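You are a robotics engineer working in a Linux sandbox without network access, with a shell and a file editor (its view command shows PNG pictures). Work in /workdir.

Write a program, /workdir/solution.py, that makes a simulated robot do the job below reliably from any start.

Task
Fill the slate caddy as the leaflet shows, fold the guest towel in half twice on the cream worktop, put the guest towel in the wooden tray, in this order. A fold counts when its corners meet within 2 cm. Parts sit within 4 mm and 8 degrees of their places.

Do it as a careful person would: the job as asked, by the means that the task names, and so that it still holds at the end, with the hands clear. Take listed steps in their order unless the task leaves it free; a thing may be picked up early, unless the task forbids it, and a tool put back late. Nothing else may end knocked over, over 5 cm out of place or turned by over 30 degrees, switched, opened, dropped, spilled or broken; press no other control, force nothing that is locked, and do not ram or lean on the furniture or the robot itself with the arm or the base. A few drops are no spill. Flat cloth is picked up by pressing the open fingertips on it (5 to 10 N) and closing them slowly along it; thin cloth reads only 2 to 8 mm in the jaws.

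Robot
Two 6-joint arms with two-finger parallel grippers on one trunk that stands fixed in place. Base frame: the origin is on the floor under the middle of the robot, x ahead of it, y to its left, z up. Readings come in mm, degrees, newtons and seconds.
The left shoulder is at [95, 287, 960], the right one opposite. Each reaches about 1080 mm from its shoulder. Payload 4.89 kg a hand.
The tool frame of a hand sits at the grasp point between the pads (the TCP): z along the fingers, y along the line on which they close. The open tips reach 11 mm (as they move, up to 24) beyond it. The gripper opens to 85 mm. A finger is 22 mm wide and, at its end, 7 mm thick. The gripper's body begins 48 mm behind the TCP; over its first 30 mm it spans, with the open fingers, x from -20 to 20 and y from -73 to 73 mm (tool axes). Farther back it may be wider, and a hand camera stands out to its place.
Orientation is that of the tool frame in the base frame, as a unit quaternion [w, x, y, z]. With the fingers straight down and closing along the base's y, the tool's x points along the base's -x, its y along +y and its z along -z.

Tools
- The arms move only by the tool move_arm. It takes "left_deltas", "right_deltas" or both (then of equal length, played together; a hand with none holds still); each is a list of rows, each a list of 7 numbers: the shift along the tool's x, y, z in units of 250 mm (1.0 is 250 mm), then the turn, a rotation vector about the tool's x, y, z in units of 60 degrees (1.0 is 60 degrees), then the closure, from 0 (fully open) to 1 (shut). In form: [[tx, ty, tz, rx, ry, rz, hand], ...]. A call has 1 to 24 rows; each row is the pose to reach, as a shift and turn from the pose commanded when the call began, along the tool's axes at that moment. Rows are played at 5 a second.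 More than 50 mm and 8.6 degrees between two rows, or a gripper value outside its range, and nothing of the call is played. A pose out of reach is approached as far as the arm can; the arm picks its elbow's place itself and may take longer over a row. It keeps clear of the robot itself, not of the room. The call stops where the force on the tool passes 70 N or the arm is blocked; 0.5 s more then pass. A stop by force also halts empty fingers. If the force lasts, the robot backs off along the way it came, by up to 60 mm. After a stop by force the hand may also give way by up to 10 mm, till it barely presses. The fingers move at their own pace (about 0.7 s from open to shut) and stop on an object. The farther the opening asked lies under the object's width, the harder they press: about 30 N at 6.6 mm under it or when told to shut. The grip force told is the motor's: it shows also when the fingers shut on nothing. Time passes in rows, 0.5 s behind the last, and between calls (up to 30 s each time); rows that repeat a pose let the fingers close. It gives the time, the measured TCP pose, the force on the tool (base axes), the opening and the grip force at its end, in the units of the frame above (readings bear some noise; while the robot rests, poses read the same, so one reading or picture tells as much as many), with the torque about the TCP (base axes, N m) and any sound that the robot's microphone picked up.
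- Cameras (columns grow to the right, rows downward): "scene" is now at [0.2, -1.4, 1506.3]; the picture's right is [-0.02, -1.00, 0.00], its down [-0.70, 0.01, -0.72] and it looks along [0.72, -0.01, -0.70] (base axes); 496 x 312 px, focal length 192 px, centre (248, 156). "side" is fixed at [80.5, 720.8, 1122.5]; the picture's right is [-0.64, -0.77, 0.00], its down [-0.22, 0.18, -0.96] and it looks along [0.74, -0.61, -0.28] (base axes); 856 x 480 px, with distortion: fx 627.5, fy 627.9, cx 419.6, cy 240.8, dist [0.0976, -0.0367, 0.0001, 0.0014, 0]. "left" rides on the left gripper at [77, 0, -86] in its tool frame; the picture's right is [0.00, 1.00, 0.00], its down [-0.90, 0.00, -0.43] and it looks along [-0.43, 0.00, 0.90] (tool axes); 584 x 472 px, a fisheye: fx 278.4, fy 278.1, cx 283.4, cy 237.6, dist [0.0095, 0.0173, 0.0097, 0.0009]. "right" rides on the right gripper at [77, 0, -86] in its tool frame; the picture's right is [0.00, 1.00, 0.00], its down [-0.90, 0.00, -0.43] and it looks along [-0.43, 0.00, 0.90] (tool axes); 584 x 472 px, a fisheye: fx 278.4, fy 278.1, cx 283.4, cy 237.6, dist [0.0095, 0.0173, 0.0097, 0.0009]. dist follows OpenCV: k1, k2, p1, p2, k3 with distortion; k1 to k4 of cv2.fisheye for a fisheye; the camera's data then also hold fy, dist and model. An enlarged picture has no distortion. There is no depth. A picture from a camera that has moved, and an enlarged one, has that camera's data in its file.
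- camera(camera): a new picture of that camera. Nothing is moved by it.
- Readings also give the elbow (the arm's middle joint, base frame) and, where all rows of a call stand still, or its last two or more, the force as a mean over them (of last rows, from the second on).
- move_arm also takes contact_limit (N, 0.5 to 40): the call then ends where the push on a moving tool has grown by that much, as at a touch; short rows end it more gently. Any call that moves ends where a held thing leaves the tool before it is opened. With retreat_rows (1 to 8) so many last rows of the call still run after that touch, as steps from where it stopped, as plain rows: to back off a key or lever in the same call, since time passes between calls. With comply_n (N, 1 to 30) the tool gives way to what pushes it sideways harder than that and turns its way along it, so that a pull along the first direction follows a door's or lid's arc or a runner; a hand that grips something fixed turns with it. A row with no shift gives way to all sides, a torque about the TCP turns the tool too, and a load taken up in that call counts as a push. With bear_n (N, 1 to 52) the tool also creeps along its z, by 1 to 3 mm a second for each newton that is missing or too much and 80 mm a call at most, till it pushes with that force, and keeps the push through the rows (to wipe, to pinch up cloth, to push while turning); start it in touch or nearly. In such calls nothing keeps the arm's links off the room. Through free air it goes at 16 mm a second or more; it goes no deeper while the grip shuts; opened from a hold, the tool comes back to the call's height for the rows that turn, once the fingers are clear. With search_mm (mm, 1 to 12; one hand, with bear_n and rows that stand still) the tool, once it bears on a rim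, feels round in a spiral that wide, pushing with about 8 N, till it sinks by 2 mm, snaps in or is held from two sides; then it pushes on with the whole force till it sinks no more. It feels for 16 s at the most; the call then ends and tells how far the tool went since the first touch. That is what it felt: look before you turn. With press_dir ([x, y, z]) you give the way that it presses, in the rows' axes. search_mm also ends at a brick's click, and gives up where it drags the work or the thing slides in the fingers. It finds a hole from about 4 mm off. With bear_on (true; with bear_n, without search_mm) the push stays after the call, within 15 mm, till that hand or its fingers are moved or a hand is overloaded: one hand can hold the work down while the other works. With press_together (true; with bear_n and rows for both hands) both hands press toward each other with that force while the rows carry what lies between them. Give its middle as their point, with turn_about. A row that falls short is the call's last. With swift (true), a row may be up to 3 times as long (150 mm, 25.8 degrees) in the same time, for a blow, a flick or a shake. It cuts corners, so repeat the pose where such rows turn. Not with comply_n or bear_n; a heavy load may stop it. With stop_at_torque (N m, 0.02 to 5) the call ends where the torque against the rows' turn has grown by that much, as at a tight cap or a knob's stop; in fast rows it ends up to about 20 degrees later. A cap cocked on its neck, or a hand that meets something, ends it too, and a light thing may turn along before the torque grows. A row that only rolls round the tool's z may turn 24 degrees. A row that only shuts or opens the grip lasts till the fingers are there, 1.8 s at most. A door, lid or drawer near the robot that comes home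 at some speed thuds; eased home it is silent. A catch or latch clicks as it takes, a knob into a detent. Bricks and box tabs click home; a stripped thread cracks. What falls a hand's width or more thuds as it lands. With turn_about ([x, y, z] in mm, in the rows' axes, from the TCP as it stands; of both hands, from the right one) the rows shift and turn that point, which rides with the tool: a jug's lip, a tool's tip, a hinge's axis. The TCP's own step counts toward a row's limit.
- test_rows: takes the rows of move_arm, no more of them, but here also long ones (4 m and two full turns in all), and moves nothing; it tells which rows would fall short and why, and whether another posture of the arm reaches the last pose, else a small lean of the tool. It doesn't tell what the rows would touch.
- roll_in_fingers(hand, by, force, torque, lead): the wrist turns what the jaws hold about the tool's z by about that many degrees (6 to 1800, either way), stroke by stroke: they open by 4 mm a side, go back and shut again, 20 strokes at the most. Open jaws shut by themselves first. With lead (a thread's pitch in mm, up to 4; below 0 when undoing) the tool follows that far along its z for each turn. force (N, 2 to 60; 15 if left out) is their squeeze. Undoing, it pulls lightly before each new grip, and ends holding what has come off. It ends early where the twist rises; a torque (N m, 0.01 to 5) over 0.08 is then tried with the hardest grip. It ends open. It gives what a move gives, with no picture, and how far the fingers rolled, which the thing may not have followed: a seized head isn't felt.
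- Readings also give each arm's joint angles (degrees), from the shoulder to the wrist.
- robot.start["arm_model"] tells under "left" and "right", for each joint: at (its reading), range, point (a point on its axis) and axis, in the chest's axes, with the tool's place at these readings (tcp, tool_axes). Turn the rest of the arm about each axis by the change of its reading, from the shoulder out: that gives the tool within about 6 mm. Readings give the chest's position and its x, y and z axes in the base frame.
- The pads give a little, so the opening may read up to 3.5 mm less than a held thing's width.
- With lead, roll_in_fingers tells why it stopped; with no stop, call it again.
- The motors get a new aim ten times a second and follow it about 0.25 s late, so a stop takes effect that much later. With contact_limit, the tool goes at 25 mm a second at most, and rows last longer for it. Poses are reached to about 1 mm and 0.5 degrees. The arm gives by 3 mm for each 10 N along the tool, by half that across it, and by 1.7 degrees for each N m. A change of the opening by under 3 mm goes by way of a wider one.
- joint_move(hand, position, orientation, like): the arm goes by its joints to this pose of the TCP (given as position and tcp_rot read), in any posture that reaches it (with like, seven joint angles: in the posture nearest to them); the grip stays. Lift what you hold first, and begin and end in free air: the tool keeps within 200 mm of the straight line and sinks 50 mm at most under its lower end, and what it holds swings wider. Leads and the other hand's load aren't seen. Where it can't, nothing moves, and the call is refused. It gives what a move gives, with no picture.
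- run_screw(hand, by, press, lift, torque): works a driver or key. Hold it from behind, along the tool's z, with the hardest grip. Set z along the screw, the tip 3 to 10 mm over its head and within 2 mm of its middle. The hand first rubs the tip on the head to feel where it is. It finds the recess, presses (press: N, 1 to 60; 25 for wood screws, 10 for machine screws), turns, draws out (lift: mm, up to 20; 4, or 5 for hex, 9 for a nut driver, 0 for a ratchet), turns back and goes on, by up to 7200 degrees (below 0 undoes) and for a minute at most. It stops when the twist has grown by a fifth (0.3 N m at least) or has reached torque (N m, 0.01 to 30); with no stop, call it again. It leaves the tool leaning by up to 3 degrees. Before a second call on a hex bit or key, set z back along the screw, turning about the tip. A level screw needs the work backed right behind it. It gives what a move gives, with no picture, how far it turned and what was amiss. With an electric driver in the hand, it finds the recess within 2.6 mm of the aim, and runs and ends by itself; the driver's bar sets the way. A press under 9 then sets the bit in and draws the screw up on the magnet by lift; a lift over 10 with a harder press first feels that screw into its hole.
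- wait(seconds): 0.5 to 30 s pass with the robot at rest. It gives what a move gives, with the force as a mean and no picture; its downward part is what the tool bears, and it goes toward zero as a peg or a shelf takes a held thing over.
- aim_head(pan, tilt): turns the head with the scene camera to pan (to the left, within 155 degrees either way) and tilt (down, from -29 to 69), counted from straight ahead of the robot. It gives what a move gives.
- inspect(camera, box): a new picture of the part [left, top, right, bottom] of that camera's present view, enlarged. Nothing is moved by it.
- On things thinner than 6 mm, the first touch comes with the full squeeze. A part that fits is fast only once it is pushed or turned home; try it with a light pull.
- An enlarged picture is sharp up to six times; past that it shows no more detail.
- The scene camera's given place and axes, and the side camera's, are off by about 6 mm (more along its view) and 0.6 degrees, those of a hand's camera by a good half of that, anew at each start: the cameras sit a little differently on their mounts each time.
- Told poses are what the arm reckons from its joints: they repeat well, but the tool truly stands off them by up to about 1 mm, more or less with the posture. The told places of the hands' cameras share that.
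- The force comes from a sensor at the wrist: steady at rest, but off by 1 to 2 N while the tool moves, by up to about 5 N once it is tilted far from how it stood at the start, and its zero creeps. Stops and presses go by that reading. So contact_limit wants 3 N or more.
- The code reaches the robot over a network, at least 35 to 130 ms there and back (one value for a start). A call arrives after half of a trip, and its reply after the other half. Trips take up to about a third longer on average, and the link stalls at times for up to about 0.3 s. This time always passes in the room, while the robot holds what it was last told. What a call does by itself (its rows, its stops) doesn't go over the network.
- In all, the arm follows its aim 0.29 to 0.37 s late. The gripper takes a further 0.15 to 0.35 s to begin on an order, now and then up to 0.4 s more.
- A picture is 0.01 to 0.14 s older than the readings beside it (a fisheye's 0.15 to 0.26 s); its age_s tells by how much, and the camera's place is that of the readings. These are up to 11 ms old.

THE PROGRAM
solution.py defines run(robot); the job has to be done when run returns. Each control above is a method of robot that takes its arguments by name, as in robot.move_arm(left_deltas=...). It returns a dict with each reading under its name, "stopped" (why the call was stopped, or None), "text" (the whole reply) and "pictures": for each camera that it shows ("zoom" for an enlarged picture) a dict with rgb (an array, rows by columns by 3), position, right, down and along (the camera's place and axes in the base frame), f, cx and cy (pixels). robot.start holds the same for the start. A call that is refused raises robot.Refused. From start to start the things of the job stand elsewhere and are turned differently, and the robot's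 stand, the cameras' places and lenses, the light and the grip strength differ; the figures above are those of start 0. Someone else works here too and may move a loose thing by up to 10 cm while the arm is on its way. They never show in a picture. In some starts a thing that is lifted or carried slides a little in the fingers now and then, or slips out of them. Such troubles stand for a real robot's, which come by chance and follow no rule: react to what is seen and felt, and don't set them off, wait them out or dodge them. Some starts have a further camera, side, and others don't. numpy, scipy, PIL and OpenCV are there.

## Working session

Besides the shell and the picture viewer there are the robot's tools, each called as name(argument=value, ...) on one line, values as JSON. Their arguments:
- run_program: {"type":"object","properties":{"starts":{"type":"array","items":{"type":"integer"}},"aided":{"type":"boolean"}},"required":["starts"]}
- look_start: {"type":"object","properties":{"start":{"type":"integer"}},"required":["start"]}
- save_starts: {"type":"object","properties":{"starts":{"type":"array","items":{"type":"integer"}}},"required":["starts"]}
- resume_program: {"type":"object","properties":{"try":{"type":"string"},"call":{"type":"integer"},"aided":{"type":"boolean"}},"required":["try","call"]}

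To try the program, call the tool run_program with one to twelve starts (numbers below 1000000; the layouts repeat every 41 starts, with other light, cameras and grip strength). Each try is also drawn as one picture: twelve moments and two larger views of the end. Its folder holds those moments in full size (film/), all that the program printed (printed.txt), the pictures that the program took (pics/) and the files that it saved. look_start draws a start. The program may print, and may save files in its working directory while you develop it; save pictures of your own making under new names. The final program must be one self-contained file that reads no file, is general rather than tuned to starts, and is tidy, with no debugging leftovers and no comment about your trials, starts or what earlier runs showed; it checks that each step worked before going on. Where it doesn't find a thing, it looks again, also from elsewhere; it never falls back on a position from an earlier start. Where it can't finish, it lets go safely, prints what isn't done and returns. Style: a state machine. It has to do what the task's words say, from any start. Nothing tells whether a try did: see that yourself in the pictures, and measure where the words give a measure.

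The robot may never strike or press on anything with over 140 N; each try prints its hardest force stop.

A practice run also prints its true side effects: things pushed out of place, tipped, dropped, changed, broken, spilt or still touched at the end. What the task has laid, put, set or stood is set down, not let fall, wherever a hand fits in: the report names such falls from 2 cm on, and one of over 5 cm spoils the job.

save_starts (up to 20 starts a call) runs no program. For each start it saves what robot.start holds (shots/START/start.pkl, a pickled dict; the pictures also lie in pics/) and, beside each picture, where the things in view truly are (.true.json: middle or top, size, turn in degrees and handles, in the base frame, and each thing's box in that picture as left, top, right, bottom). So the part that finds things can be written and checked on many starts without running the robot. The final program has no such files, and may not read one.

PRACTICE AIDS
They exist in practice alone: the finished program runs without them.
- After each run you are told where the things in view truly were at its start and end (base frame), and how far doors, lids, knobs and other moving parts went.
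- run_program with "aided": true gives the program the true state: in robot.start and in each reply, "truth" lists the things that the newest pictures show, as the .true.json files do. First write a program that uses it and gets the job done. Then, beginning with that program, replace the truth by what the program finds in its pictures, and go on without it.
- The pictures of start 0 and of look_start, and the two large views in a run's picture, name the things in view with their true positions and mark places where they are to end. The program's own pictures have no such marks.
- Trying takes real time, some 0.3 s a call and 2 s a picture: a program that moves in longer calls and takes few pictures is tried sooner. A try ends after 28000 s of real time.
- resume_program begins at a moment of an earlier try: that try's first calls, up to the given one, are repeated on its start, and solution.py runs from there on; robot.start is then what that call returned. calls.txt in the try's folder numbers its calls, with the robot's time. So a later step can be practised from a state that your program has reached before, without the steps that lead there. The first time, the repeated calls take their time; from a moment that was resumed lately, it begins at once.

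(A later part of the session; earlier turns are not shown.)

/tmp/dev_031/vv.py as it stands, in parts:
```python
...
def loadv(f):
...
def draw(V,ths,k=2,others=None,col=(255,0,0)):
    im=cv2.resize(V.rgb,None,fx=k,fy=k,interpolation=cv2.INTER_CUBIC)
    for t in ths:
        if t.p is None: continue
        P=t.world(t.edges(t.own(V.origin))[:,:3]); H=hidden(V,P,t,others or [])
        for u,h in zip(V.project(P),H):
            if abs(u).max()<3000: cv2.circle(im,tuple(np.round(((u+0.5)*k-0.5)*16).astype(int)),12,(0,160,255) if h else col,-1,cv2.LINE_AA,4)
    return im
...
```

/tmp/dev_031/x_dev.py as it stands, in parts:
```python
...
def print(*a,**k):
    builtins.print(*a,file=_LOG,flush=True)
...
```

```bash
cd /workdir; sed -n 12,60p runs/034_start19/log.txt | cut -c1-260; cat dev/x_log.py | head -70
```

```text
[23 29s]  part shower gel 0.94 e[1.71 -0.42 0.00]
[23 29s]  part lotion 0.92 e[1.91 -0.22 0.00]
[23 29s]  part conditioner 0.91 e[1.62 0.49 0.00]
[23 29s]  part shampoo 0.95 e[1.52 -0.03 0.00]
[23 29s]  part soap 0.93 e[-0.82 -0.09 0.00] y0.7
[23 29s] STATE choose_part
[23 29s] STATE pick_part
[23 29s] plan dental kit 2.15 lean [0.00 0.00] yaw 29.4
[25 38s] hover 0.93 moved 1.04 e[0.10 -0.12 0.50] y0.9
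[25 38s] plan dental kit 2.16 lean [0.00 0.00] yaw 30.9
[28 45s] closed 29.2 [0.40 -0.40 -0.20] off [-0.20 0.62 0.10] e[0.10 -0.12 -0.50] y-0.1
[29 46s] STATE carry_part
[30 49s] STATE insert_part
[31 49s]  in hand [-0.32 -0.36 -14.3 -2.54] 0.77 0.87 err e[1.47 0.29 -14.6] y-0.1
[31 49s]  caddy 1.00 moved 1.02 e[0.94 -0.68 0.00] y0.7
[33 51s]  in hand [0.20 -0.06 -0.00 -0.63] 0.77 0.84 err e[1.60 0.09 -14.8] y-0.2 TILT2
[33 51s]  caddy 0.99 moved 0.09 e[0.86 -0.65 0.00] y0.7
[35 54s] down [-0.10 -0.29 5.19] [0.30 0.10 0.40] e[0.31 0.66 -14.3] y-0.6 TILT3
[35 54s] STATE release_part
[39 58s]  caddy 1.00 moved 0.16 e[0.73 -0.56 0.00] y0.7
[39 58s]  seated? dental kit [0.03 0.27 1.39 -1.60 0.16] 0.43 0.82 0.82 e[-35.8 -17.5 21.9] y-0.3 TILT118
[39 58s] STATE take_stock
[43 64s] track caddy 0.98 e[1.34 0.31 0.00] y0.3
[43 64s]  part dental kit 0.56 none
[43 64s]  part shower gel 0.93 e[1.79 -0.45 0.00]
[43 64s]  part lotion 0.92 e[1.95 -0.12 0.00]
[43 64s]  part conditioner 0.98 e[1.70 0.49 0.00]
[43 64s]  part shampoo 0.92 e[1.67 -0.13 0.00]
[43 64s]  part soap 0.89 e[-0.63 -0.20 0.00] y-0.0
[43 64s] STATE choose_part
[46 72s] look_around dental kit 0.97 e[18.3 -11.6 -19.0] y32.8 TILT118 lying
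[46 72s] STATE pick_part
[46 72s] via spot [740.7 560.0 740.0]
[46 72s] EXC t call last):
  File "solution.py", line 2272, in run
    state = state()
  File "solution.py", line 1366, in pick_part
    arms, pose = self.arms, self.hover()
                            ~~~~~~~~~~^^
  File "solution.py", line 1352, in hover
    self.travel({FILLER: self.plan().moved(UP * HOVER)})
                         ~~~~~~~~~^^
  File "solution.py", line 1334, in plan
    raise Trouble(f"there is no way to take the {part.name}")
<run_path>.Trouble: there is no way to take the dental kit

[46 72s] STATE recover
[46 72s] STATE recover_part
[47 75s] RECOVER 85.3 e[18.3 -11.6 -19.0] y32.8 TILT118 lying

import time, pickle, builtins, traceback
_LOG=open('log.txt','a')
def _f(v):
    if isinstance(v,(float,np.floating)): return f'{v:.2f}' if abs(v)<10 else f'{v:.1f}'
    if isinstance(v,(np.ndarray,list,tuple)): return '['+' '.join(_f(x) for x in v)+']'
    return str(v)
def note(*a): builtins.print(f"[{S.n} {S.r['t']:.0f}s]",*map(_f,a),file=_LOG,flush=True)
TN={'caddy':'slate caddy','tray':'wooden tray','soap':'guest soap'}
class Spy:
    def __init__(s,robot):
        s._r=robot; s.start=robot.start; s.Refused=robot.Refused; s.truth={}; s._note(robot.start); s.n=0; s.t0=time.time(); s.k=0; s.last=None
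    def _note(s,r):
        for t in r.get('truth') or []: s.truth[t['name']]=t
        if 'left_position' in r: s.r=r
        return r
    def __getattr__(s,k):
        f=getattr(s._r,k)
        def g(**a):
            r=s._note(f(**a)); s.n+=1
            if r.get('stopped') and 'changed by as much' not in r['stopped']: note('  STOP',r['stopped'][:200])
            if 'ound' in r.get('text','') and 'sound' in r: note('  SOUND',r.get('sound'))
            return r
        return g
    def err(s,t):
        T=t.name!='tray' and s.truth.get(TN.get(t.name,t.name)) or s.truth.get('mini '+t.name)
        if t.p is None: return 'none'
        if not T: return '@'+_f(t.middle)+('' if t.standing else ' lying')
        return 'e'+_f(t.middle-T['centre']+[0,0,-0.5*(t.size[2]%2 and isinstance(t,Bottle))])+('' if isinstance(t,Bottle) else f" y{wrap(bearing(t.R[:,1])-T['yaw'],180):.1f}")+(f" TILT{T['tilt']}" if T['tilt'] else '')+('' if t.standing else ' lying')
    def keep(s,tag,v,yes=True):
        if not yes: return
        s.k+=1
        d={k:x for k,x in vars(v).items() if k in('rgb','told_origin','told_axes','focal','middle','fisheye','size','area')}
        pickle.dump(dict(tag=tag,view=d,error=v.camera.error,white=v.camera.white,screens=[(x.p,x.radii) for x in v.screens],truth=dict(s.truth),n=s.n,
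            aim={h:vars(s.job.arms.measured(h)) for h in HANDS},things={t.name:(t.p,t.R) for t in s.job.things()}),open(f'v{s.k:03d}.pkl','wb'))
    def first(s,J,state): return state if s.start.get('t',1)<0.01 else restore(J)
    def enter(s,J,name):
        note('STATE',name); snapshot(J,name)
        return name in STOP or s.r['t']>T_MAX
    def own(s): return np.array(s.truth['guest towel']['own_corners']) if 'guest towel' in s.truth else np.zeros((4,3))
    def st(s,tag=''):
        r=s.r; note(tag,*[f"{h[0]} {np.round(r[h+'_position']).astype(int).tolist()} F{r[h+'_force']} w{r[h+'_grip_width']}" for h in HANDS])
    def tw(s,tag=''):
        if 'guest towel' not in s.truth: return
        t=s.truth['guest towel']; note('    towel',tag,np.array(t['own_corners']).astype(int).tolist(),'open',t['lies_open'],'top',t['top_z'])
    def snap(s):
        if s.truth: s.camera(camera='scene')
    def near(s,p,R=np.eye(3)):
        C=s.own(); k=np.argmin(np.linalg.norm(C-p,axis=1)); return f"c{k}"+_f(np.round((C[k]-p)@R).astype(int))
    def nb(s,J,view,corners,way):
        H=J.arms.aim[J.holder]; C=s.own(); k=np.argmin(np.linalg.norm(C-H.p,axis=1)); B=C[3-k]; d=B-H.p
        e=[np.linalg.norm(np.cross(unit(c.p-view.origin),B-view.origin)) for c in corners]
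        note(f'  look yaw {H.yaw:.0f}/{way:.0f} holds c{k}@{dist(C[k],H.p):.0f} B r{np.hypot(*d[:2]):.0f} az{bearing(d):.0f} dz{d[2]:.0f}',*[f"{'B' if x<15 else 'x'}(e{x:.0f} d{H.p[2]-c.p[2]:.0f} a{c.angle:.0f} s{np.degrees(np.arcsin(c.edges[:,2].min())):.0f})" for x,c in zip(e,corners)])
def _plain(v):
    if isinstance(v,Thing): return ('T',v.name)
    if isinstance(v,(Pose,Grip,Flap,Sheet)): return ('O',type(v).__name__,{k:_plain(x) for k,x in vars(v).items()})
    if isinstance(v,dict): return ('D',{k:_plain(x) for k,x in v.items()})
    if isinstance(v,list): return ('L',[_plain(x) for x in v])
    if callable(v): return ('M',v.__name__)
    return ('V',v)
def _unplain(J,v,T):
    k=v[0]
    if k=='T': return T[v[1]]
    if k=='O':
        c=globals()[v[1]]; o=c.__new__(c); vars(o).update({a:_unplain(J,x,T) for a,x in v[2].items()}); return o
    if k=='D': return {a:_unplain(J,x,T) for a,x in v[1].items()}
    if k=='L': return [_unplain(J,x,T) for x in v[1]]
    if k=='M': return getattr(J,v[1])
    return v[1]
def snapshot(J,name):
```

```bash
cd /workdir; cat dev/vv.py dev/tags.py; cat dev/b_view.py
```

```text
# helpers to replay views saved by Spy.keep
import sys,time,os; sys.path.insert(0,'/workdir/dev')
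from ld import *
_files=['a_base.py','b_view.py','c_shapes.py','d_find.py','f_grip.py','g_caddy.py']+sorted(os.path.basename(f) for f in glob.glob('/workdir/dev/[hi]_*.py'))
NS=load(*_files); NS['note']=lambda *a:None
globals().update(NS)
def mkthing(n):
    return {'dental kit':lambda:Thing('dental kit',(18,30,85),0.5),'soap':lambda:Thing('soap',(24,46,60),1.5),'caddy':Caddy,'tray':Tray,'leaflet':Leaflet}.get(n,lambda:Bottle(n))()
def loadv(f):
    d=pickle.load(open(f,'rb')); v=View.__new__(View); vars(v).update(d['view']); c=Camera(); c.error=d['error']; c.white=d['white']; v.camera=c
    v.smooth=cv2.GaussianBlur(v.rgb.astype(np.float32),(0,0),0.7); v.screens=[]
    for p,r in d['screens']:
        L=Limbs.__new__(Limbs); L.p,L.radii=p,r; v.screens.append(L)
    T={}
    for n,(p,R) in d['things'].items():
        T[n]=mkthing(n); T[n].p,T[n].R=p,R
    return v,T,d
def draw(V,ths,k=2,others=None,col=(255,0,0)):
    im=cv2.resize(V.rgb,None,fx=k,fy=k,interpolation=cv2.INTER_CUBIC)
    for t in ths:
        if t.p is None: continue
        P=t.world(t.edges(t.own(V.origin))[:,:3]); H=hidden(V,P,t,others or [])
        for u,h in zip(V.project(P),H):
            if abs(u).max()<3000: cv2.circle(im,tuple(np.round(((u+0.5)*k-0.5)*16).astype(int)),12,(0,160,255) if h else col,-1,cv2.LINE_AA,4)
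    return im
def dots(im,V,P,k=2,col=(255,0,0),r=3):
    for u in V.project(np.atleast_2d(P)):
        if abs(u).max()<3000: cv2.circle(im,tuple(np.round(((u+0.5)*k-0.5)*16).astype(int)),int(16*r),col,-1,cv2.LINE_AA,4)
    return im
# tags.py run[,run..] tag[,tag..] cols width [crop]: montage of kept views
from vv import *
ims=[]; cols,w=int(sys.argv[3]),int(sys.argv[4]); crop=float(sys.argv[5]) if len(sys.argv)>5 else 1
for r in sys.argv[1].split(','):
  for dd in sorted(glob.glob(f'/workdir/runs/{r}')):
    for f in sorted(glob.glob(dd+'/v*.pkl')):
        d=pickle.load(open(f,'rb'))
        if d['tag'] in sys.argv[2].split(','):
            im=d['view']['rgb']; m=int(im.shape[1]*(1-crop)/2); im=im[:,m:im.shape[1]-m]
            im=cv2.resize(im,(w,int(w*312/496/crop)),interpolation=cv2.INTER_CUBIC); im=np.clip(im*(215/np.percentile(im,95)),0,255).astype(np.uint8)
            cv2.putText(im,dd.split('start')[-1]+' '+d['tag'],(3,14),0,0.5,(255,0,0),1,cv2.LINE_AA); ims.append(im)
ims+=[ims[0]*0]*(-len(ims)%cols)
cv2.imwrite('/workdir/out/m.png',np.vstack([np.hstack(ims[i:i+cols]) for i in range(0,len(ims),cols)])[...,::-1]); print(len(ims))


# ----------------------------------------------------------------------------
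# Cameras
# ----------------------------------------------------------------------------
TABLE_Z = 740.0
WORK_AREA = np.array([[540.0, -640.0], [1250.0, 820.0]])

# Each colour as log(red / green) and log(blue / green), less those of the worktop.
TINTS = {"dental kit": (-0.53, -0.33), "soap": (0.0, -0.03), "shower gel": (-0.95, 0.03),
         "lotion": (0.35, 0.12), "conditioner": (0.26, 0.62), "shampoo": (0.2, -0.95),
         "caddy": (-0.08, 0.13), "leaflet": (-0.08, 0.13), "tray": (0.37, -0.34),
         "towel": (-0.35, 0.33), "worktop": (0.0, 0.0)}


class Camera:
    """What is learnt of a camera: how it is shifted and turned on its mount, and the worktop's colour in it."""

    def __init__(self):
        self.error = np.zeros(6)
        self.white = None


class View:
    """A picture with its camera, the arms as screens before it, and the area (two corners) where things can be."""

    def __init__(self, camera, picture, screens=(), area=WORK_AREA):
        self.camera, self.screens, self.area = camera, list(screens), area
        self.rgb = picture["rgb"]
        self.told_origin = np.array(picture["position"], float)
        along = unit(picture["along"])
        right = unit(np.cross(picture["down"], along))
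        self.told_axes = np.column_stack([right, np.cross(along, right), along])
        self.focal = np.array([picture["f"], picture.get("fy", picture["f"])])
        self.middle = np.array([picture["cx"], picture["cy"]]) - 0.5
        self.fisheye = np.array(picture["dist"][:4]) if picture.get("model") == "fisheye" else None
        self.size = np.array(self.rgb.shape[1::-1])
        self.smooth = cv2.GaussianBlur(self.rgb.astype(np.float32), (0, 0), 0.7)
        if camera.white is None:
            camera.white = self.worktop_colour()

    def worktop_colour(self):
        """The commonest colour among the lighter ones on the worktop."""
        pixels = self.project(np.mgrid[660:950:8, -500:550:8, TABLE_Z:TABLE_Z + 1].reshape(3, -1).T)
        colours = self.sample(pixels[self.shows(pixels)]) + 4
        green = np.percentile(colours[:, 1], 60)
        colours = colours[colours[:, 1] > 0.8 * green]
        return np.median(colours / colours[:, 1:2], axis=0) * green - 4

    @property
    def origin(self):
        return self.told_origin + self.told_axes @ self.camera.error[:3]

    @property
    def axes(self):
        return self.told_axes @ turn(self.camera.error[3:])

    def bent(self, angle):
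        return angle * (1 + sum(k * angle ** (2 * i + 2) for i, k in enumerate(self.fisheye)))

    def project(self, points):
        v = (np.asarray(points, float) - self.origin) @ self.axes
        if self.fisheye is None:
            flat = v[..., :2] / np.maximum(v[..., 2:], 1.0)
        else:
            off = np.linalg.norm(v[..., :2], axis=-1, keepdims=True) + 1e-9
            flat = v[..., :2] / off * self.bent(np.arctan2(off, v[..., 2:]))
        return flat * self.focal + self.middle

    def rays(self, pixels):
        flat = (np.asarray(pixels, float) - self.middle) / self.focal
        off = np.linalg.norm(flat, axis=-1, keepdims=True) + 1e-9
        if self.fisheye is None:
            angle = np.arctan(off)
        else:
            angles = np.linspace(0, 1.6, 400)
            angle = np.interp(off, self.bent(angles), angles)
        return np.concatenate([flat / off * np.sin(angle), np.cos(angle)], axis=-1) @ self.axes.T

    def on_level(self, pixels, z):
        """Where these pixels lie if they are at the height z."""
        rays = self.rays(pixels)
        return self.origin + rays * (z - self.origin[2]) / np.minimum(rays[..., 2:], -1e-3)

    def shows(self, pixels, margin=3.0):
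        inside = np.all((pixels > margin) & (pixels < self.size - 1 - margin), axis=-1)
        if self.fisheye is not None:
            inside &= np.linalg.norm((pixels - self.middle) / self.focal, axis=-1) < 1.05
        return inside

    def sample(self, pixels, image=None):
        image = self.smooth if image is None else image
        flat = np.asarray(pixels, np.float32).reshape(-1, 2)
        padded = np.resize(flat, (-(-len(flat) // 512) or 1, 512, 2))
        values = cv2.remap(image, padded, None, cv2.INTER_LINEAR, borderMode=cv2.BORDER_REPLICATE)
        return values.reshape(-1, *image.shape[2:])[:len(flat)].reshape(*np.shape(pixels)[:-1], *image.shape[2:])

    def grain(self, p):
        """The size of a pixel at this place, in mm."""
        return dist(p, self.origin) / self.focal[0]

    @cached_property
    def tints(self):
        """Each pixel's two tints, and the log of its brightness against the worktop's."""
        logs = np.log((cv2.GaussianBlur(self.smooth, (0, 0), 0.7) + 4) / (self.camera.white + 4))
        return np.dstack([logs[..., 0] - logs[..., 1], logs[..., 2] - logs[..., 1], logs.mean(axis=2)])

    def coloured(self, name):
        """The pixels that have this thing's colour."""
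        tint, light = np.array(TINTS[name]), self.tints[..., 2]
        strength = np.linalg.norm(tint)
        if name == "worktop":
            return np.all(np.abs(self.tints[..., :2]) < (0.035, 0.05), axis=2) & (light > -0.4)
        if name == "soap":
            return np.all(np.abs(self.tints[..., :2] - tint) < (0.07, 0.09), axis=2) & (light > -1.0)
        along, aside = self.tints[..., :2] @ unit(tint), np.abs(self.tints[..., :2] @ across(unit(tint)))
        if strength < 0.2:
            return (along > 0.04) & (along < 0.24) & (aside < 0.08) & (light < -0.3)
        return (along > min(0.55 * strength, 0.25)) & (aside < 0.02 + 0.25 * along) & (light > -2.0)

    def past_arms(self, overhang):
        """The pixels that look past the arms at the area where things can be, or so far before its front."""
        pixels = np.mgrid[2:self.size[1]:4, 2:self.size[0]:4][::-1].transpose(1, 2, 0)
        spots = self.on_level(pixels, TABLE_Z + 5)
        low, high = self.area[0] - (overhang, 0), self.area[1]
        mask = self.shows(pixels) & np.all((spots[..., :2] > low) & (spots[..., :2] < high), axis=2)
        for screen in self.screens:
            mask[mask] = ~screen.hides(self.origin, spots[mask])
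        return cv2.resize(mask.astype(np.uint8), tuple(self.size), interpolation=cv2.INTER_NEAREST) > 0

    @cached_property
    def work_area(self):
        return self.past_arms(0.0)

    @cached_property
    def edge_field(self):
        """The sharp edges as vectors of twice their angle, nearly 1 long where they stand out of the grain."""
        logs = np.log(self.smooth + 25)
        logs -= cv2.GaussianBlur(logs, (0, 0), 3.5)
        gx, gy = (cv2.Sobel(logs, cv2.CV_32F, *order) / 8 for order in ((1, 0), (0, 1)))
        field = np.dstack([(gx * gx - gy * gy).mean(axis=2), (2 * gx * gy).mean(axis=2)])
        field = cv2.GaussianBlur(field, (0, 0), 0.8)
        power = np.linalg.norm(field, axis=2, keepdims=True)
        return (field / (power + 10 * np.percentile(power[self.rgb.min(axis=2) > 30], 35) + 1e-6)).astype(np.float32)
```

```bash
cd /workdir; cat dev/c_shapes.py dev/d_find.py
```

```text
# ----------------------------------------------------------------------------
# Shapes, and fitting them to the edges in pictures
# ----------------------------------------------------------------------------

def stroke(a, b, spacing=2.5):
    """Points along a straight edge, each followed by the edge's direction."""
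    a, b = np.array(a, float), np.array(b, float)
    count = int(np.clip(dist(a, b) / spacing, 2, 40))
    points = a + (b - a) * np.linspace(0, 1, count + 2)[1:-1, None]
    return np.hstack([points, np.tile(unit(b - a), (count, 1))])


def ring(middle, radius, first=0.0, last=360.0, spacing=3.0):
    """Points along a level arc, each followed by the arc's direction."""
    count = max(2, int(np.radians(last - first) * radius / spacing))
    c, s = heading(first + (last - first) * (np.arange(count) + 0.5) / count)
    return np.column_stack([middle[0] + radius * c, middle[1] + radius * s, np.full(count, middle[2]), -s, c, 0 * c])


def box_edges(size, eye, rounding=0.0, creases=False):
    """The outline of a box with rounded edges that stands on the origin and, with creases, the edges within it."""
    half, middle = size / 2 - rounding, UP * size[2] / 2
    strokes = []
    for k in range(3):
        i, j = (k + 1) % 3, (k + 2) % 3
        for side_i, side_j in ((-1, -1), (-1, 1), (1, -1), (1, 1)):
            faces = sum(side * (eye - middle)[axis] > half[axis] for side, axis in ((side_i, i), (side_j, j)))
            if faces == 1 or (faces == 2 and creases):
                ends, out = np.zeros((2, 3)), np.zeros(3)
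                out[i], out[j] = side_i, side_j
                ends[:] = out * half
                ends[:, k] = -half[k], half[k]
                if faces == 1:
                    sideways = np.cross(ends[1] - ends[0], ends[0] + middle - eye)
                    out = sideways * np.sign(sideways @ out)
                strokes.append(stroke(*(ends + middle + rounding * unit(out))))
    return np.vstack(strokes)


class Thing:
    """A box-like thing. p is the middle of its foot, and the columns of R are its own axes."""

    def __init__(self, name, size, rounding=0.0):
        self.name, self.size, self.rounding = name, np.array(size, float), rounding
        self.p, self.R = None, np.eye(3)

    def world(self, points):
        return np.asarray(points) @ self.R.T + self.p

    def own(self, points):
        return (np.asarray(points) - self.p) @ self.R

    @property
    def middle(self):
        return self.world([0, 0, self.size[2] / 2])

    @property
    def large(self):
        return self.size.max() > 150

    @property
    def standing(self):
        return self.R[2, 2] > 0.9

    def stances(self):
        """The ways in which it can rest on the table, as its axes."""
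        on_side = turn([0, 90, 0])
        return [np.eye(3), on_side, on_side @ spin(90)]

    def rest(self, xy, R):
        """Puts it on the table with these axes and its middle over xy."""
        self.R = R
        self.p = at(xy, TABLE_Z + np.abs(R[2]) @ self.size / 2) - R[:, 2] * self.size[2] / 2

    def room(self, points):
        """How far these points are outside it."""
        beyond = np.abs(self.own(points) - UP * self.size[2] / 2) - self.size / 2
        return np.linalg.norm(np.maximum(beyond, 0), axis=-1) + np.minimum(beyond.max(axis=-1), 0)

    def hides(self, eye, points):
        """Whether it stands between the eye and each point."""
        half = self.size / 2 + 1.5
        start = self.own(eye) - UP * self.size[2] / 2
        way = self.own(points) - self.own(eye) + 1e-9
        a, b = (-half - start) / way, (half - start) / way
        enter, leave = np.minimum(a, b).max(axis=-1), np.maximum(a, b).min(axis=-1)
        return (enter < leave) & (enter < 1) & (leave > 0)

    def edges(self, eye):
        """The edges that show from this eye, all in its own axes."""
        return box_edges(self.size, eye, self.rounding, creases=True)

    def inside(self):
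        """Points that show its colour from all sides, in its own axes."""
        return self.size * np.mgrid[-0.3:0.31:0.6, -0.3:0.31:0.3, 0.3:0.71:0.2].reshape(3, -1).T


class Bottle(Thing):
    RADIUS, FOOT_RADIUS, CAP_RADIUS = 13.7, 13.0, 9.3
    LABEL, SHOULDER, CAP_FOOT = (25.3, 51.6), 61.0, 68.0

    def __init__(self, name):
        super().__init__(name, (2 * self.RADIUS, 2 * self.RADIUS, 81.0))

    def stances(self):
        return super().stances()[:2]

    def room(self, points):
        own = self.own(points)
        beyond = np.stack([np.linalg.norm(own[..., :2], axis=-1) - self.RADIUS,
                           np.abs(own[..., 2] - self.size[2] / 2) - self.size[2] / 2], axis=-1)
        return np.linalg.norm(np.maximum(beyond, 0), axis=-1) + np.minimum(beyond.max(axis=-1), 0)

    def hides(self, eye, points):
        start = self.own(eye)
        way = self.own(points) - start + 1e-9
        square = np.sum(way[..., :2] ** 2, axis=-1)
        nearest = -(way[..., :2] @ start[:2]) / square
        hit = False
        for radius, top in ((self.RADIUS + 1.5, self.CAP_FOOT - 2), (self.CAP_RADIUS + 1.5, self.size[2] + 1.5)):
            chord = np.sqrt(np.maximum(nearest ** 2 - (start[:2] @ start[:2] - radius ** 2) / square, 0))
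            a, b = -start[2] / way[..., 2], (top - start[2]) / way[..., 2]
            enter, leave = np.maximum(nearest - chord, np.minimum(a, b)), np.minimum(nearest + chord, np.maximum(a, b))
            hit = hit | ((enter < leave) & (enter < 1) & (leave > 0))
        return hit

    def edges(self, eye):
        facing, top = bearing(eye), self.size[2]
        half = np.degrees(np.arccos(min(1.0, self.RADIUS / np.linalg.norm(eye[:2]))))
        steep = np.degrees(np.arctan2(eye[2] - self.SHOULDER, np.linalg.norm(eye[:2])))
        parts = [ring((0, 0, top), self.CAP_RADIUS)] if steep > 0 else []
        if steep > 83:
            return np.vstack(parts + [ring((0, 0, self.SHOULDER), self.RADIUS)])
        parts += [ring((0, 0, z), radius, facing - half, facing + half) for z, radius in
                  ((0.5, self.FOOT_RADIUS), (self.LABEL[0], self.RADIUS), (self.LABEL[1], self.RADIUS),
                   (self.CAP_FOOT, self.CAP_RADIUS))]
        for sign in (-1, 1):
            side = heading(facing + sign * half) * self.RADIUS
            parts += [stroke(at(side, low), at(side, high)) for low, high in
                      ((2, self.LABEL[0]), (self.LABEL[1], self.SHOULDER))]
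            if steep > 55:
                parts.append(ring((0, 0, self.SHOULDER), self.RADIUS, *sorted(facing + sign * np.array([half, 125]))))
        return np.vstack(parts)

    def inside(self):
        return ring((0, 0, 60.0), 12.0, spacing=6.0)[:, :3]


class Caddy(Thing):
    """Its x runs from the round holes to the slots."""

    HOLES, HOLE_RADIUS = (22.0, -22.0, -66.0, -110.0), 14.6
    SLOTS = ((111.0, 19.5, 31.5), (65.0, 25.5, 47.5))
    FLOOR = 6.0

    def __init__(self):
        super().__init__("caddy", (270.0, 60.0, 26.0))
        self.load = []

    def stances(self):
        return [np.eye(3)]

    def seat(self, index):
        """Where the foot of a part belongs, counted from the slots, in its own axes."""
        return np.array([([x for x, _, _ in self.SLOTS] + list(self.HOLES))[index], 0, self.FLOOR])

    def fill(self, seats):
        """Notes the parts that ride in it, given by their seats."""
        self.load = [copy(part) for part in seats.values()]
        for index, part in zip(seats, self.load):
            part.p, part.R = self.seat(index), np.eye(3)

    def edges(self, eye):
        top = self.size[2]
        parts = [box_edges(self.size, eye)] + [ring((x, 0, top), self.HOLE_RADIUS) for x in self.HOLES]
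        for x, thick, wide in self.SLOTS:
            corners = [(x + a * thick / 2, b * wide / 2, top) for a, b in ((-1, -1), (1, -1), (1, 1), (-1, 1))]
            parts += [stroke(corners[k - 1], corners[k]) for k in range(4)]
        edges = np.vstack(parts)
        for part in self.load:
            edges = edges[~part.hides(eye, edges[:, :3])]
        return edges

    def inside(self):
        return np.mgrid[-120:121:30, -26:27:52, 24:25].reshape(3, -1).T


class Tray(Thing):
    FLOOR = 6.0

    def __init__(self):
        super().__init__("tray", (270.0, 190.0, 22.0))

    def stances(self):
        return [np.eye(3)]

    def edges(self, eye):
        rim, foot = box_edges(self.size, eye, 3.0), box_edges(self.size, eye, 5.5)
        return np.vstack([rim[rim[:, 2] > 15], foot[foot[:, 2] < 6]])


class Leaflet(Thing):
    """A sheet that leans back, with a dark strip that shows the filled caddy from above."""

    STRIP, RINGS = ((-9.0, 30.0), (-193.0, 71.0)), (-116.0, -86.0, -56.0, -26.0)

    def __init__(self):
        super().__init__("leaflet", (193.0, 420.0, 265.0))

    def on_sheet(self, y, height):
        back, up = heading(62.0)
        return np.stack(np.broadcast_arrays(height * back - self.size[0] / 2, y, height * up), axis=-1)

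    def stances(self):
        return [np.eye(3)]

    def room(self, points):
        return np.maximum(super().room(points), (self.own(points) - self.on_sheet(0, 0)) @ turn([0, -62, 0])[:, 2])

    def edges(self, eye):
        parts = []
        for (left, low), (right, high) in (self.STRIP, ((210.0, 5.0), (-210.0, 305.0))):
            corners = self.on_sheet(np.array([left, right, right, left]), np.array([low, low, high, high]))
            parts += [stroke(corners[k - 1], corners[k]) for k in range(4)]
        return np.vstack(parts)

    def inside(self):
        return self.on_sheet(np.array([-15.0, -71.0, -131.0, -187.0])[:, None], np.array([36.0, 65.0])).reshape(-1, 3)


class Worktop(Thing):
    """Only its front edge is measured."""

    def __init__(self):
        super().__init__("worktop", (700.0, 1400.0, 30.0))

    @property
    def front(self):
        return self.p[0] - self.size[0] / 2

    def put_front(self, x):
        self.p = np.array([x + self.size[0] / 2, 0.0, TABLE_Z - self.size[2]])

    def edges(self, eye):
        x, z = -self.size[0] / 2, self.size[2]
        return np.vstack([stroke((x, y, z), (x, y + 250, z)) for y in (-500, -250, 0, 250)])


class Limbs:
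    """An arm as something that hides things."""

    def __init__(self, hand, pose):
        self.p, self.radii = limbs(hand, pose) or (np.zeros((0, 3)), np.zeros(0))

    def hides(self, eye, points):
        balls, ways = self.p - eye, points - eye
        lengths = np.linalg.norm(ways, axis=1, keepdims=True)
        depths = np.clip(ways / lengths @ balls.T, 0, lengths)
        misses = np.sum(balls ** 2, axis=1) - 2 * depths * (ways / lengths @ balls.T) + depths ** 2
        return np.any((misses < self.radii ** 2) & (np.linalg.norm(balls, axis=1) > self.radii + 15), axis=1)


def normals(view, points, directions):
    """The normals of these edges in the picture, and how little each is foreshortened."""
    along = view.project(points + 0.5 * directions) - view.project(points - 0.5 * directions)
    lengths = np.linalg.norm(along, axis=1) + 1e-9
    return along[:, ::-1] * (-1, 1) / lengths[:, None], lengths / lengths.max()


def doubled(vectors):
    x, y = vectors.T
    return np.column_stack([x * x - y * y, 2 * x * y])


def hidden(view, points, thing, others):
    """Which of these points of the thing lie behind something else."""
    screens = [other for other in [*others, *view.screens] if other is not thing and other.p is not None]
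    return np.any([np.zeros(len(points), bool)] + [screen.hides(view.origin, points) for screen in screens], axis=0)


class Match:
    """The picture's edges that lie within reach (pixels) of a thing's edges."""

    def __init__(self, view, thing, reach, others=()):
        self.view, self.thing = view, thing
        edges = thing.edges(thing.own(view.origin))
        points = thing.world(edges[:, :3])
        pixels = view.project(points)
        open_to_view = view.shows(pixels) & ~hidden(view, points, thing, others)
        self.normals, self.lengths = normals(view, points, edges[:, 3:] @ thing.R.T)
        self.share_in_view = self.lengths[open_to_view].sum() / self.lengths.sum()
        self.points, pixels, self.normals, self.lengths = (
            values[open_to_view] for values in (edges[:, :3], pixels, self.normals, self.lengths))
        steps = np.arange(-reach - 1.5, reach + 1.51, 0.5)
        sideways = self.normals[:, None, ::-1] * (1, -1)
        profiles = sum(view.sample(pixels[:, None] + steps[:, None] * self.normals[:, None] + k * sideways)
                       for k in (-1.5, 0, 1.5)) / 3
        slopes = np.linalg.norm(profiles[:, 4:] - profiles[:, :-4], axis=2) / (np.linalg.norm(profiles[:, 2:-2], axis=2).mean(axis=1, keepdims=True) + 30)
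        peaks = (slopes[:, 1:-1] >= slopes[:, :-2]) & (slopes[:, 1:-1] >= slopes[:, 2:])
        steps = steps[3:-3]
        best = np.argmax(peaks * np.sqrt(slopes[:, 1:-1]) * np.exp(-0.5 * (steps / reach) ** 2), axis=1)
        rows = np.arange(len(best))
        before, peak, after = (slopes[rows, best + k] for k in range(3))
        offsets = steps[best] + 0.25 * (before - after) / np.minimum(before - 2 * peak + after, -1e-6)
        self.weights = self.lengths * peaks[rows, best] * np.clip((peak - 0.015) / 0.06, 0, 1)
        self.targets = pixels + np.where(self.weights > 0, offsets, 0)[:, None] * self.normals

    def misfit(self):
        return np.sum((self.view.project(self.thing.world(self.points)) - self.targets) * self.normals, axis=1)

    def snugness(self):
        """The share of the edges in view that lie on the picture's to a fraction of a pixel."""
        return float(self.weights @ np.exp(-self.misfit() ** 2) / max(self.lengths.sum(), 10.0))

    def support(self):
        """The share of the edges in view that the picture bears out."""
        seen = self.view.sample(self.view.project(self.thing.world(self.points)), self.view.edge_field)
        borne_out = np.clip(np.sum(seen * doubled(self.normals), axis=1) / 0.5, -0.3, 1.0)
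        return float(borne_out @ self.lengths / max(self.lengths.sum(), 10.0))


def fit(pairs, place, spread, reaches=(4.0, 2.5, 1.5, 1.5), others=()):
    """Finds the numbers x for which place(x) lays the things of the (view, thing) pairs on their edges.

    spread tells how large each number is expected to be. Returns x and the matches.
    """
    spread = np.asarray(spread, float)
    x = np.zeros(len(spread))

    def misfit(values):
        place(values)
        return np.concatenate([match.misfit() for match in matches])

    for reach in reaches:
        place(x)
        matches = [Match(view, thing, reach, others) for view, thing in pairs]
        strength = np.concatenate([match.weights for match in matches])
        now = misfit(x)
        slopes = np.column_stack([(misfit(x + 0.01 * step) - now) / 0.01 for step in np.diag(spread)])
        change = np.zeros(len(x))
        for tolerance in reach * np.array([1.0, 0.7, 0.5, 0.35, 0.3, 0.3]):
            weights = strength / (1 + ((now + slopes @ change) / tolerance) ** 2) ** 2
            change = -np.linalg.solve((slopes.T * weights) @ slopes + np.eye(len(x)),
                                      (slopes.T * weights) @ now + x / spread)
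        x = x + change * spread
    place(x)
    return x, matches


def refit(pairs, place, spread, others=()):
    """Like fit, for things that have moved little if at all: keeps the snuggest of a near and a far search."""
    best = (-1.0, None, None)
    for reaches in ((2.5, 1.5, 1.5), (6.0, 4.0, 2.5, 1.5, 1.5), (13.0, 9.0, 6.0, 3.0, 2.0, 1.5)):
        x, matches = fit(pairs, place, spread, reaches, others)
        snugness = np.mean([match.snugness() for match in matches])
        if snugness > best[0] + 0.01:
            best = (snugness, x, matches)
    place(best[1])
    return best[1:]


def slider(thing):
    """A function that slides the thing from where it rests now by (x, y, turn)."""
    middle, R = thing.middle[:2], thing.R
    return lambda x: thing.rest(middle + x[:2], spin(x[2]) @ R)


# ----------------------------------------------------------------------------
# Finding things
# ----------------------------------------------------------------------------

SURE, LIKELY = 0.78, 0.6


def grown(mask, pixels):
    disc = cv2.getStructuringElement(cv2.MORPH_ELLIPSE, (2 * abs(pixels) + 1,) * 2)
    return (cv2.dilate if pixels > 0 else cv2.erode)(mask.astype(np.uint8), disc) > 0


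def patches(mask, join=2):
    """The pixels (column, row) of each patch in a mask, the largest first."""
    labels, count = ndimage.label(grown(mask, join))
    sizes = np.bincount(labels[mask], minlength=count + 1)
    return [np.argwhere((labels == k) & mask)[:, ::-1] for k in np.argsort(-sizes)[:12] if k and sizes[k]]


def covered(view, things):
    """The pixels within the outlines of these things."""
    mask = np.zeros(view.rgb.shape[:2], np.uint8)
    for thing in things:
        outline = view.project(thing.world(thing.edges(thing.own(view.origin))[:, :3]))
        cv2.fillConvexPoly(mask, cv2.convexHull(np.clip(outline, -2000, 4000).astype(np.int32)), 1)
    return grown(mask, 3)


def hints(view, thing, others):
    """Patches of pixels that hint at the thing's place: its colour or, for the soap, corners on the bare worktop."""
    known = [other for other in others if other is not thing and other.p is not None]
    colour = view.coloured(thing.name) & view.work_area
    if thing.name != "soap":
        colour &= ~covered(view, [other for other in known if TINTS[other.name] == TINTS[thing.name]])
        return patches(grown(grown(colour, -1), 1), join=3 if thing.large else 5)[:8]
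    field = view.edge_field * (grown(grown(colour, 1), -3) & ~covered(view, known))[..., None]
    strength = np.linalg.norm(field, axis=2, keepdims=True)
    radius = 14 / view.grain(view.on_level(view.middle, TABLE_Z + 40))
    corners = (cv2.GaussianBlur(strength ** 2, (0, 0), radius)
               - np.linalg.norm(cv2.GaussianBlur(field * strength, (0, 0), radius), axis=2))
    peaks = np.argwhere((corners == ndimage.maximum_filter(corners, int(3 * radius))) & (corners > 0.01))
    return [peak[None, ::-1] for peak in sorted(peaks, key=lambda peak: -corners[tuple(peak)])[:8]]


def search(view, field, colour, thing, spot, turns, step):
    """Tries the thing at these orientations all round a spot. Returns the best (score, xy, axes) for each."""
    shifts = np.mgrid[-42:43:step, -42:43:step, 0:1].reshape(3, -1).T[:, None]
    guesses = []
    for R in turns:
        thing.rest(spot, R)
        thing.rest(2 * spot - thing.world(thing.inside()).mean(axis=0)[:2], R)
        edges = thing.edges(thing.own(view.origin))
        edges = edges[::max(1, len(edges) // 50)]
        points = thing.world(edges[:, :3])
        ways, lengths = normals(view, points, edges[:, 3:] @ R.T)
        scores = np.sum(view.sample(view.project(points + shifts), field) * doubled(ways), axis=2) @ lengths
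        filled = view.sample(view.project(thing.world(thing.inside()) + shifts), colour).mean(axis=1)
        scores *= np.minimum(filled + 0.2, 0.7) / (0.7 * lengths.sum())
        guesses.append((scores.max(), (thing.middle + shifts[scores.argmax(), 0])[:2], R))
    return sorted(guesses, key=lambda guess: -guess[0])


def likeness(view, thing, others):
    """How much of the thing's inside has its colour, counting what is in view and not under the towel."""
    points = thing.world(thing.inside())
    pixels = view.project(points)
    open_to_view = view.shows(pixels) & ~hidden(view, points, thing, others)
    open_to_view &= view.sample(pixels, view.coloured("towel").astype(np.float32)) < 0.5
    colour = view.sample(pixels[open_to_view], view.coloured(thing.name).astype(np.float32))
    return float((colour.sum() + 0.5) / (len(colour) + 1))


def follow(views, thing, others, fitter=refit, least=0.15):
    """Fits the thing from where it is thought to rest. Returns how well the views bear it out, up to 1.

    The mark is lowered where less than the share least of the thing is in view.
    """
    twist = 1e-3 if isinstance(thing, Bottle) and thing.standing else 5.0
    _, matches = fitter([(view, thing) for view in views], slider(thing), (5.0, 5.0, twist), others=others)
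    shares = np.array([match.share_in_view for match in matches])
    marks = [match.support() * min(1.0, 0.2 + likeness(match.view, thing, others) / 0.4) for match in matches]
    return float(shares @ marks / max(shares.sum(), least))


def orientations(thing, stance, spots):
    """The orientations to try; a large thing lies nearly along the spots of its colour."""
    if thing.large:
        _, sides, angle = cv2.minAreaRect(spots)
        angle += 90 * ((sides[1] > sides[0]) != (thing.size[1] > thing.size[0]))
        yaws = [angle + flip + off for flip in (0, 180) for off in np.arange(-6, 7, 1.5) if 100 < max(sides) < 500]
    elif isinstance(thing, Bottle):
        yaws = [0.0] if stance[2, 2] > 0.9 else np.arange(0, 360, 8)
    else:
        yaws = np.arange(0, 180, 7.5)
    return [spin(yaw) @ stance for yaw in yaws]


def guesses(view, thing, others, way):
    """Likely places (xy, axes) of the thing, a few for each hint; its x points roughly along way, if that is given."""
    colour = view.coloured(thing.name).astype(np.float32)
    clues = hints(view, thing, others)
    if thing.p is not None and view.shows(view.project(thing.middle)):
        clues.insert(0, view.project(thing.world(thing.inside())))
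    for pixels in clues:
        found = []
        for stance in thing.stances():
            thing.rest((0, 0), stance)
            level = thing.world(thing.inside())[:, 2].mean()
            spots = view.on_level(pixels, level)[:, :2].astype(np.float32)
            spot = np.array(cv2.minAreaRect(spots)[0])
            grain = view.grain(at(spot, level))
            step = max(2.5, 1.5 * grain)
            field = cv2.GaussianBlur(view.edge_field, (0, 0), 0.3 * step / grain)
            turns = [R for R in orientations(thing, stance, spots) if way is None or R[:, 0] @ way > 0]
            best = search(view, field, colour, thing, spot, turns, step)
            found += [(xy, R) for score, xy, R in best[:12 if thing.large else 4] if score > 0.15]
        yield found


def find(views, thing, others, way=None):
    """Seeks the thing all over the views and leaves it at the best place. Returns how sure that is, up to 1."""
    best, sure = (0.0, thing.p, thing.R), 0.0
    for view in views:
        _, thing.p, thing.R = best
        for places in guesses(view, thing, others, way):
            for xy, R in places:
                thing.rest(xy, R)
                trust = follow(views, thing, others, fit, least=0.5)
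                merit = trust * (1.0 if thing.standing else 0.85)
                if merit > best[0]:
                    best, sure = (merit, thing.p, thing.R), trust
            if sure > 0.85:
                break
    _, thing.p, thing.R = best
    return sure


def track(views, thing, others):
    """Fits the thing where it was or, if it is not there, seeks it. Returns how sure its place is."""
    before = thing.p, thing.R
    best = (follow(views, thing, others, least=0.4) if thing.p is not None else 0.0, thing.p, thing.R)
    if best[0] < (0.93 if thing.large else SURE):
        thing.p, thing.R = before
        trust = find(views, thing, others, thing.R[:, 0] if thing.large and thing.p is not None else None)
        if trust > best[0] + 0.02:
            best = (trust, thing.p, thing.R)
    thing.p, thing.R = best[1:] if best[0] >= LIKELY else before
    return best[0]


def worktop_area(view):
    """The corners of the part of the worktop that is within the work area."""
    grid = np.mgrid[500:1000:2, WORK_AREA[0, 1]:WORK_AREA[1, 1]:2, TABLE_Z:TABLE_Z + 1][..., 0].transpose(1, 2, 0)
    pixels = view.project(grid)
    bare = view.shows(pixels) & (view.sample(pixels, view.coloured("worktop").astype(np.float32)) > 0.5)
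    cells = patches(grown(grown(bare, -3), 3), join=0)
    if not cells or len(cells[0]) < 40000:
        raise Trouble("the worktop is not in view")
    x, y = grid[cells[0][:, 1], cells[0][:, 0], :2].T
    return np.array([[np.percentile(x, 1.5) - 5, y.min()], [WORK_AREA[1, 0], y.max()]])


def mosaic(pictures):
    """Joins enlarged pictures that were taken from one place."""
    scale = np.array([pictures[0]["f"] / picture["f"] for picture in pictures])
    corners = -scale[:, None] * [(picture["cx"], picture["cy"]) for picture in pictures]
    sizes = scale[:, None] * [picture["rgb"].shape[1::-1] for picture in pictures]
    low = corners.min(axis=0)
    size = np.floor((corners + sizes).max(axis=0) - low).astype(int)
    rgb = np.zeros((size[1], size[0], 3), np.uint8)
    for picture, k, corner in zip(pictures, scale, corners):
        shift = corner - low + (k - 1) / 2
        cv2.warpAffine(picture["rgb"], np.array([[k, 0, shift[0]], [0, k, shift[1]]]), tuple(size), rgb,
                       cv2.INTER_NEAREST if k == 1 and not np.any(shift % 1) else cv2.INTER_LINEAR, cv2.BORDER_TRANSPARENT)
    return dict(pictures[0], rgb=rgb, cx=-low[0], cy=-low[1])


class Eyes:
    """Takes pictures as views."""

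    def __init__(self, robot, arms):
        self.robot, self.arms = robot, arms
        self.cameras = {name: Camera() for name in ("scene", *HANDS)}
        self.wide, self.area = None, WORK_AREA

    def view(self, camera, picture):
        screens = [Limbs(hand, self.arms.measured(hand)) for hand in HANDS]
        return View(self.cameras[camera], picture, screens, self.area)

    def hand(self, hand):
        return self.view(hand, self.robot.camera(camera=hand)["pictures"][hand])

    def aim_head(self, pan, tilt):
        self.robot.aim_head(pan=pan, tilt=tilt)
        self.wide = self.view("scene", self.robot.camera(camera="scene")["pictures"]["scene"])

    def enlarge(self, middle, width):
        size = self.wide.size * min(1.0, max(width / self.wide.size[0], 1 / 6))
        low = np.clip(middle - size / 2, 0, self.wide.size - size).astype(int)
        box = [*low.tolist(), *(low + size.astype(int)).tolist()]
        return self.robot.inspect(camera="scene", box=box)["pictures"]["zoom"]

    def zoom(self, p, width):
        """The head's view of a place, so many mm wide."""
        depth = (p - self.wide.origin) @ self.wide.axes[:, 2]
        return self.view("scene", self.enlarge(self.wide.project(p), width * self.wide.focal[0] / depth))

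    def worktop(self):
        """The head's view of the whole work area."""
        width = 0.62 * self.wide.focal[0]
        right, left = (self.wide.project([700.0, y, TABLE_Z + 40]) for y in WORK_AREA[:, 1])
        row = self.wide.project([830.0, 0.0, TABLE_Z + 20])[1]
        columns = np.linspace(left[0] + width / 2, right[0] - width / 2, int((right[0] - left[0]) / (width - 4)) + 1)
        return self.view("scene", mosaic([self.enlarge(np.array([column, row]), width) for column in columns]))
```

```bash
cd /workdir; grep -h "in hand" runs/034_start*/log.txt | awk '{print}' | cut -c1-120 | awk '{ if ($7+0 < -1.5) print }' | head -40; cat > /tmp/a1.py <<'E'
from vv import *
ims=[]
for f in ['034_start15/v001.pkl','034_start15/v002.pkl','034_start19/v001.pkl','034_start19/v002.pkl']:
    v,T,d=loadv('/workdir/runs/'+f); print(d['tag'],d['truth']['dental kit'])
    k=T['dental kit']
    im=draw(v,[k],k=2); ims.append(im[300:944,250:900])
cv2.imwrite('/workdir/out/m.png',np.vstack([np.hstack(ims[:2]),np.hstack(ims[2:])])[...,::-1])
E
dev/py /tmp/a1.py
```

```text
[47 80s]  in hand [3.04 0.25 -2.08 2.24] 0.97 0.88 err e[2.51 0.93 -1.79] y1.1 TILT1
[33 52s]  in hand [-1.05 0.13 -13.1 -4.38] 0.65 0.84 err e[0.99 0.19 -13.0] y0.2 TILT1
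[47 74s]  in hand [3.26 0.38 -2.36 2.50] 0.96 0.79 err e[2.64 0.10 -2.88] y0.1
[31 49s]  in hand [-0.32 -0.36 -14.3 -2.54] 0.77 0.87 err e[1.47 0.29 -14.6] y-0.1
[73 125s]  in hand [2.61 -0.07 -1.52 1.92] 0.95 0.88 err e[1.85 0.42 -1.68] y-0.3
[33 50s]  in hand [1.22 0.08 -1.55 0.69] 0.95 0.87 err e[1.86 0.53 -1.07] y0.3
[60 96s]  in hand [3.27 0.20 -1.92 2.31] 0.94 0.85 err e[1.75 1.03 -2.13] y0.1
[53 79s]  in hand [1.30 -0.02 -4.83 1.61] 0.92 0.75 err e[0.62 0.36 0.15] y0.1
[99 142s]  in hand [-0.54 0.30 -14.6 0.46] 0.95 0.65 err e[-0.32 0.04 -0.73] TILT2
[51 79s]  in hand [2.50 0.26 -2.42 1.74] 0.91 0.84 err e[2.25 0.70 -1.78] y-0.3 TILT1
[134 196s]  in hand [0.88 0.16 -1.74 0.52] 0.95 0.66 err e[0.77 0.39 -0.64]
[51 79s]  in hand [2.33 0.20 -1.58 1.79] 1.00 0.88 err e[1.12 -0.92 -1.64] y0.2
[95 144s]  in hand [1.13 0.07 -3.52 0.77] 0.95 0.72 err e[-0.89 0.35 -0.74]
insert dental kit {'name': 'dental kit', 'centre': [912.0, 167.0, 889.0], 'size': [30.0, 18.0, 85.0], 'yaw': 115.0, 'tilt': 0, 'foot_top_z': [846.0, 931.0]}
insert dental kit {'name': 'dental kit', 'centre': [911.0, 168.0, 823.0], 'size': [30.0, 18.0, 85.0], 'yaw': 115.0, 'tilt': 1, 'foot_top_z': [780.0, 865.0]}
insert dental kit {'name': 'dental kit', 'centre': [881.0, 217.0, 889.0], 'size': [30.0, 18.0, 85.0], 'yaw': 118.0, 'tilt': 0, 'foot_top_z': [846.0, 931.0]}
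insert dental kit {'name': 'dental kit', 'centre': [880.0, 216.0, 837.0], 'size': [30.0, 18.0, 85.0], 'yaw': 118.0, 'tilt': 2, 'foot_top_z': [794.0, 879.0]}
```

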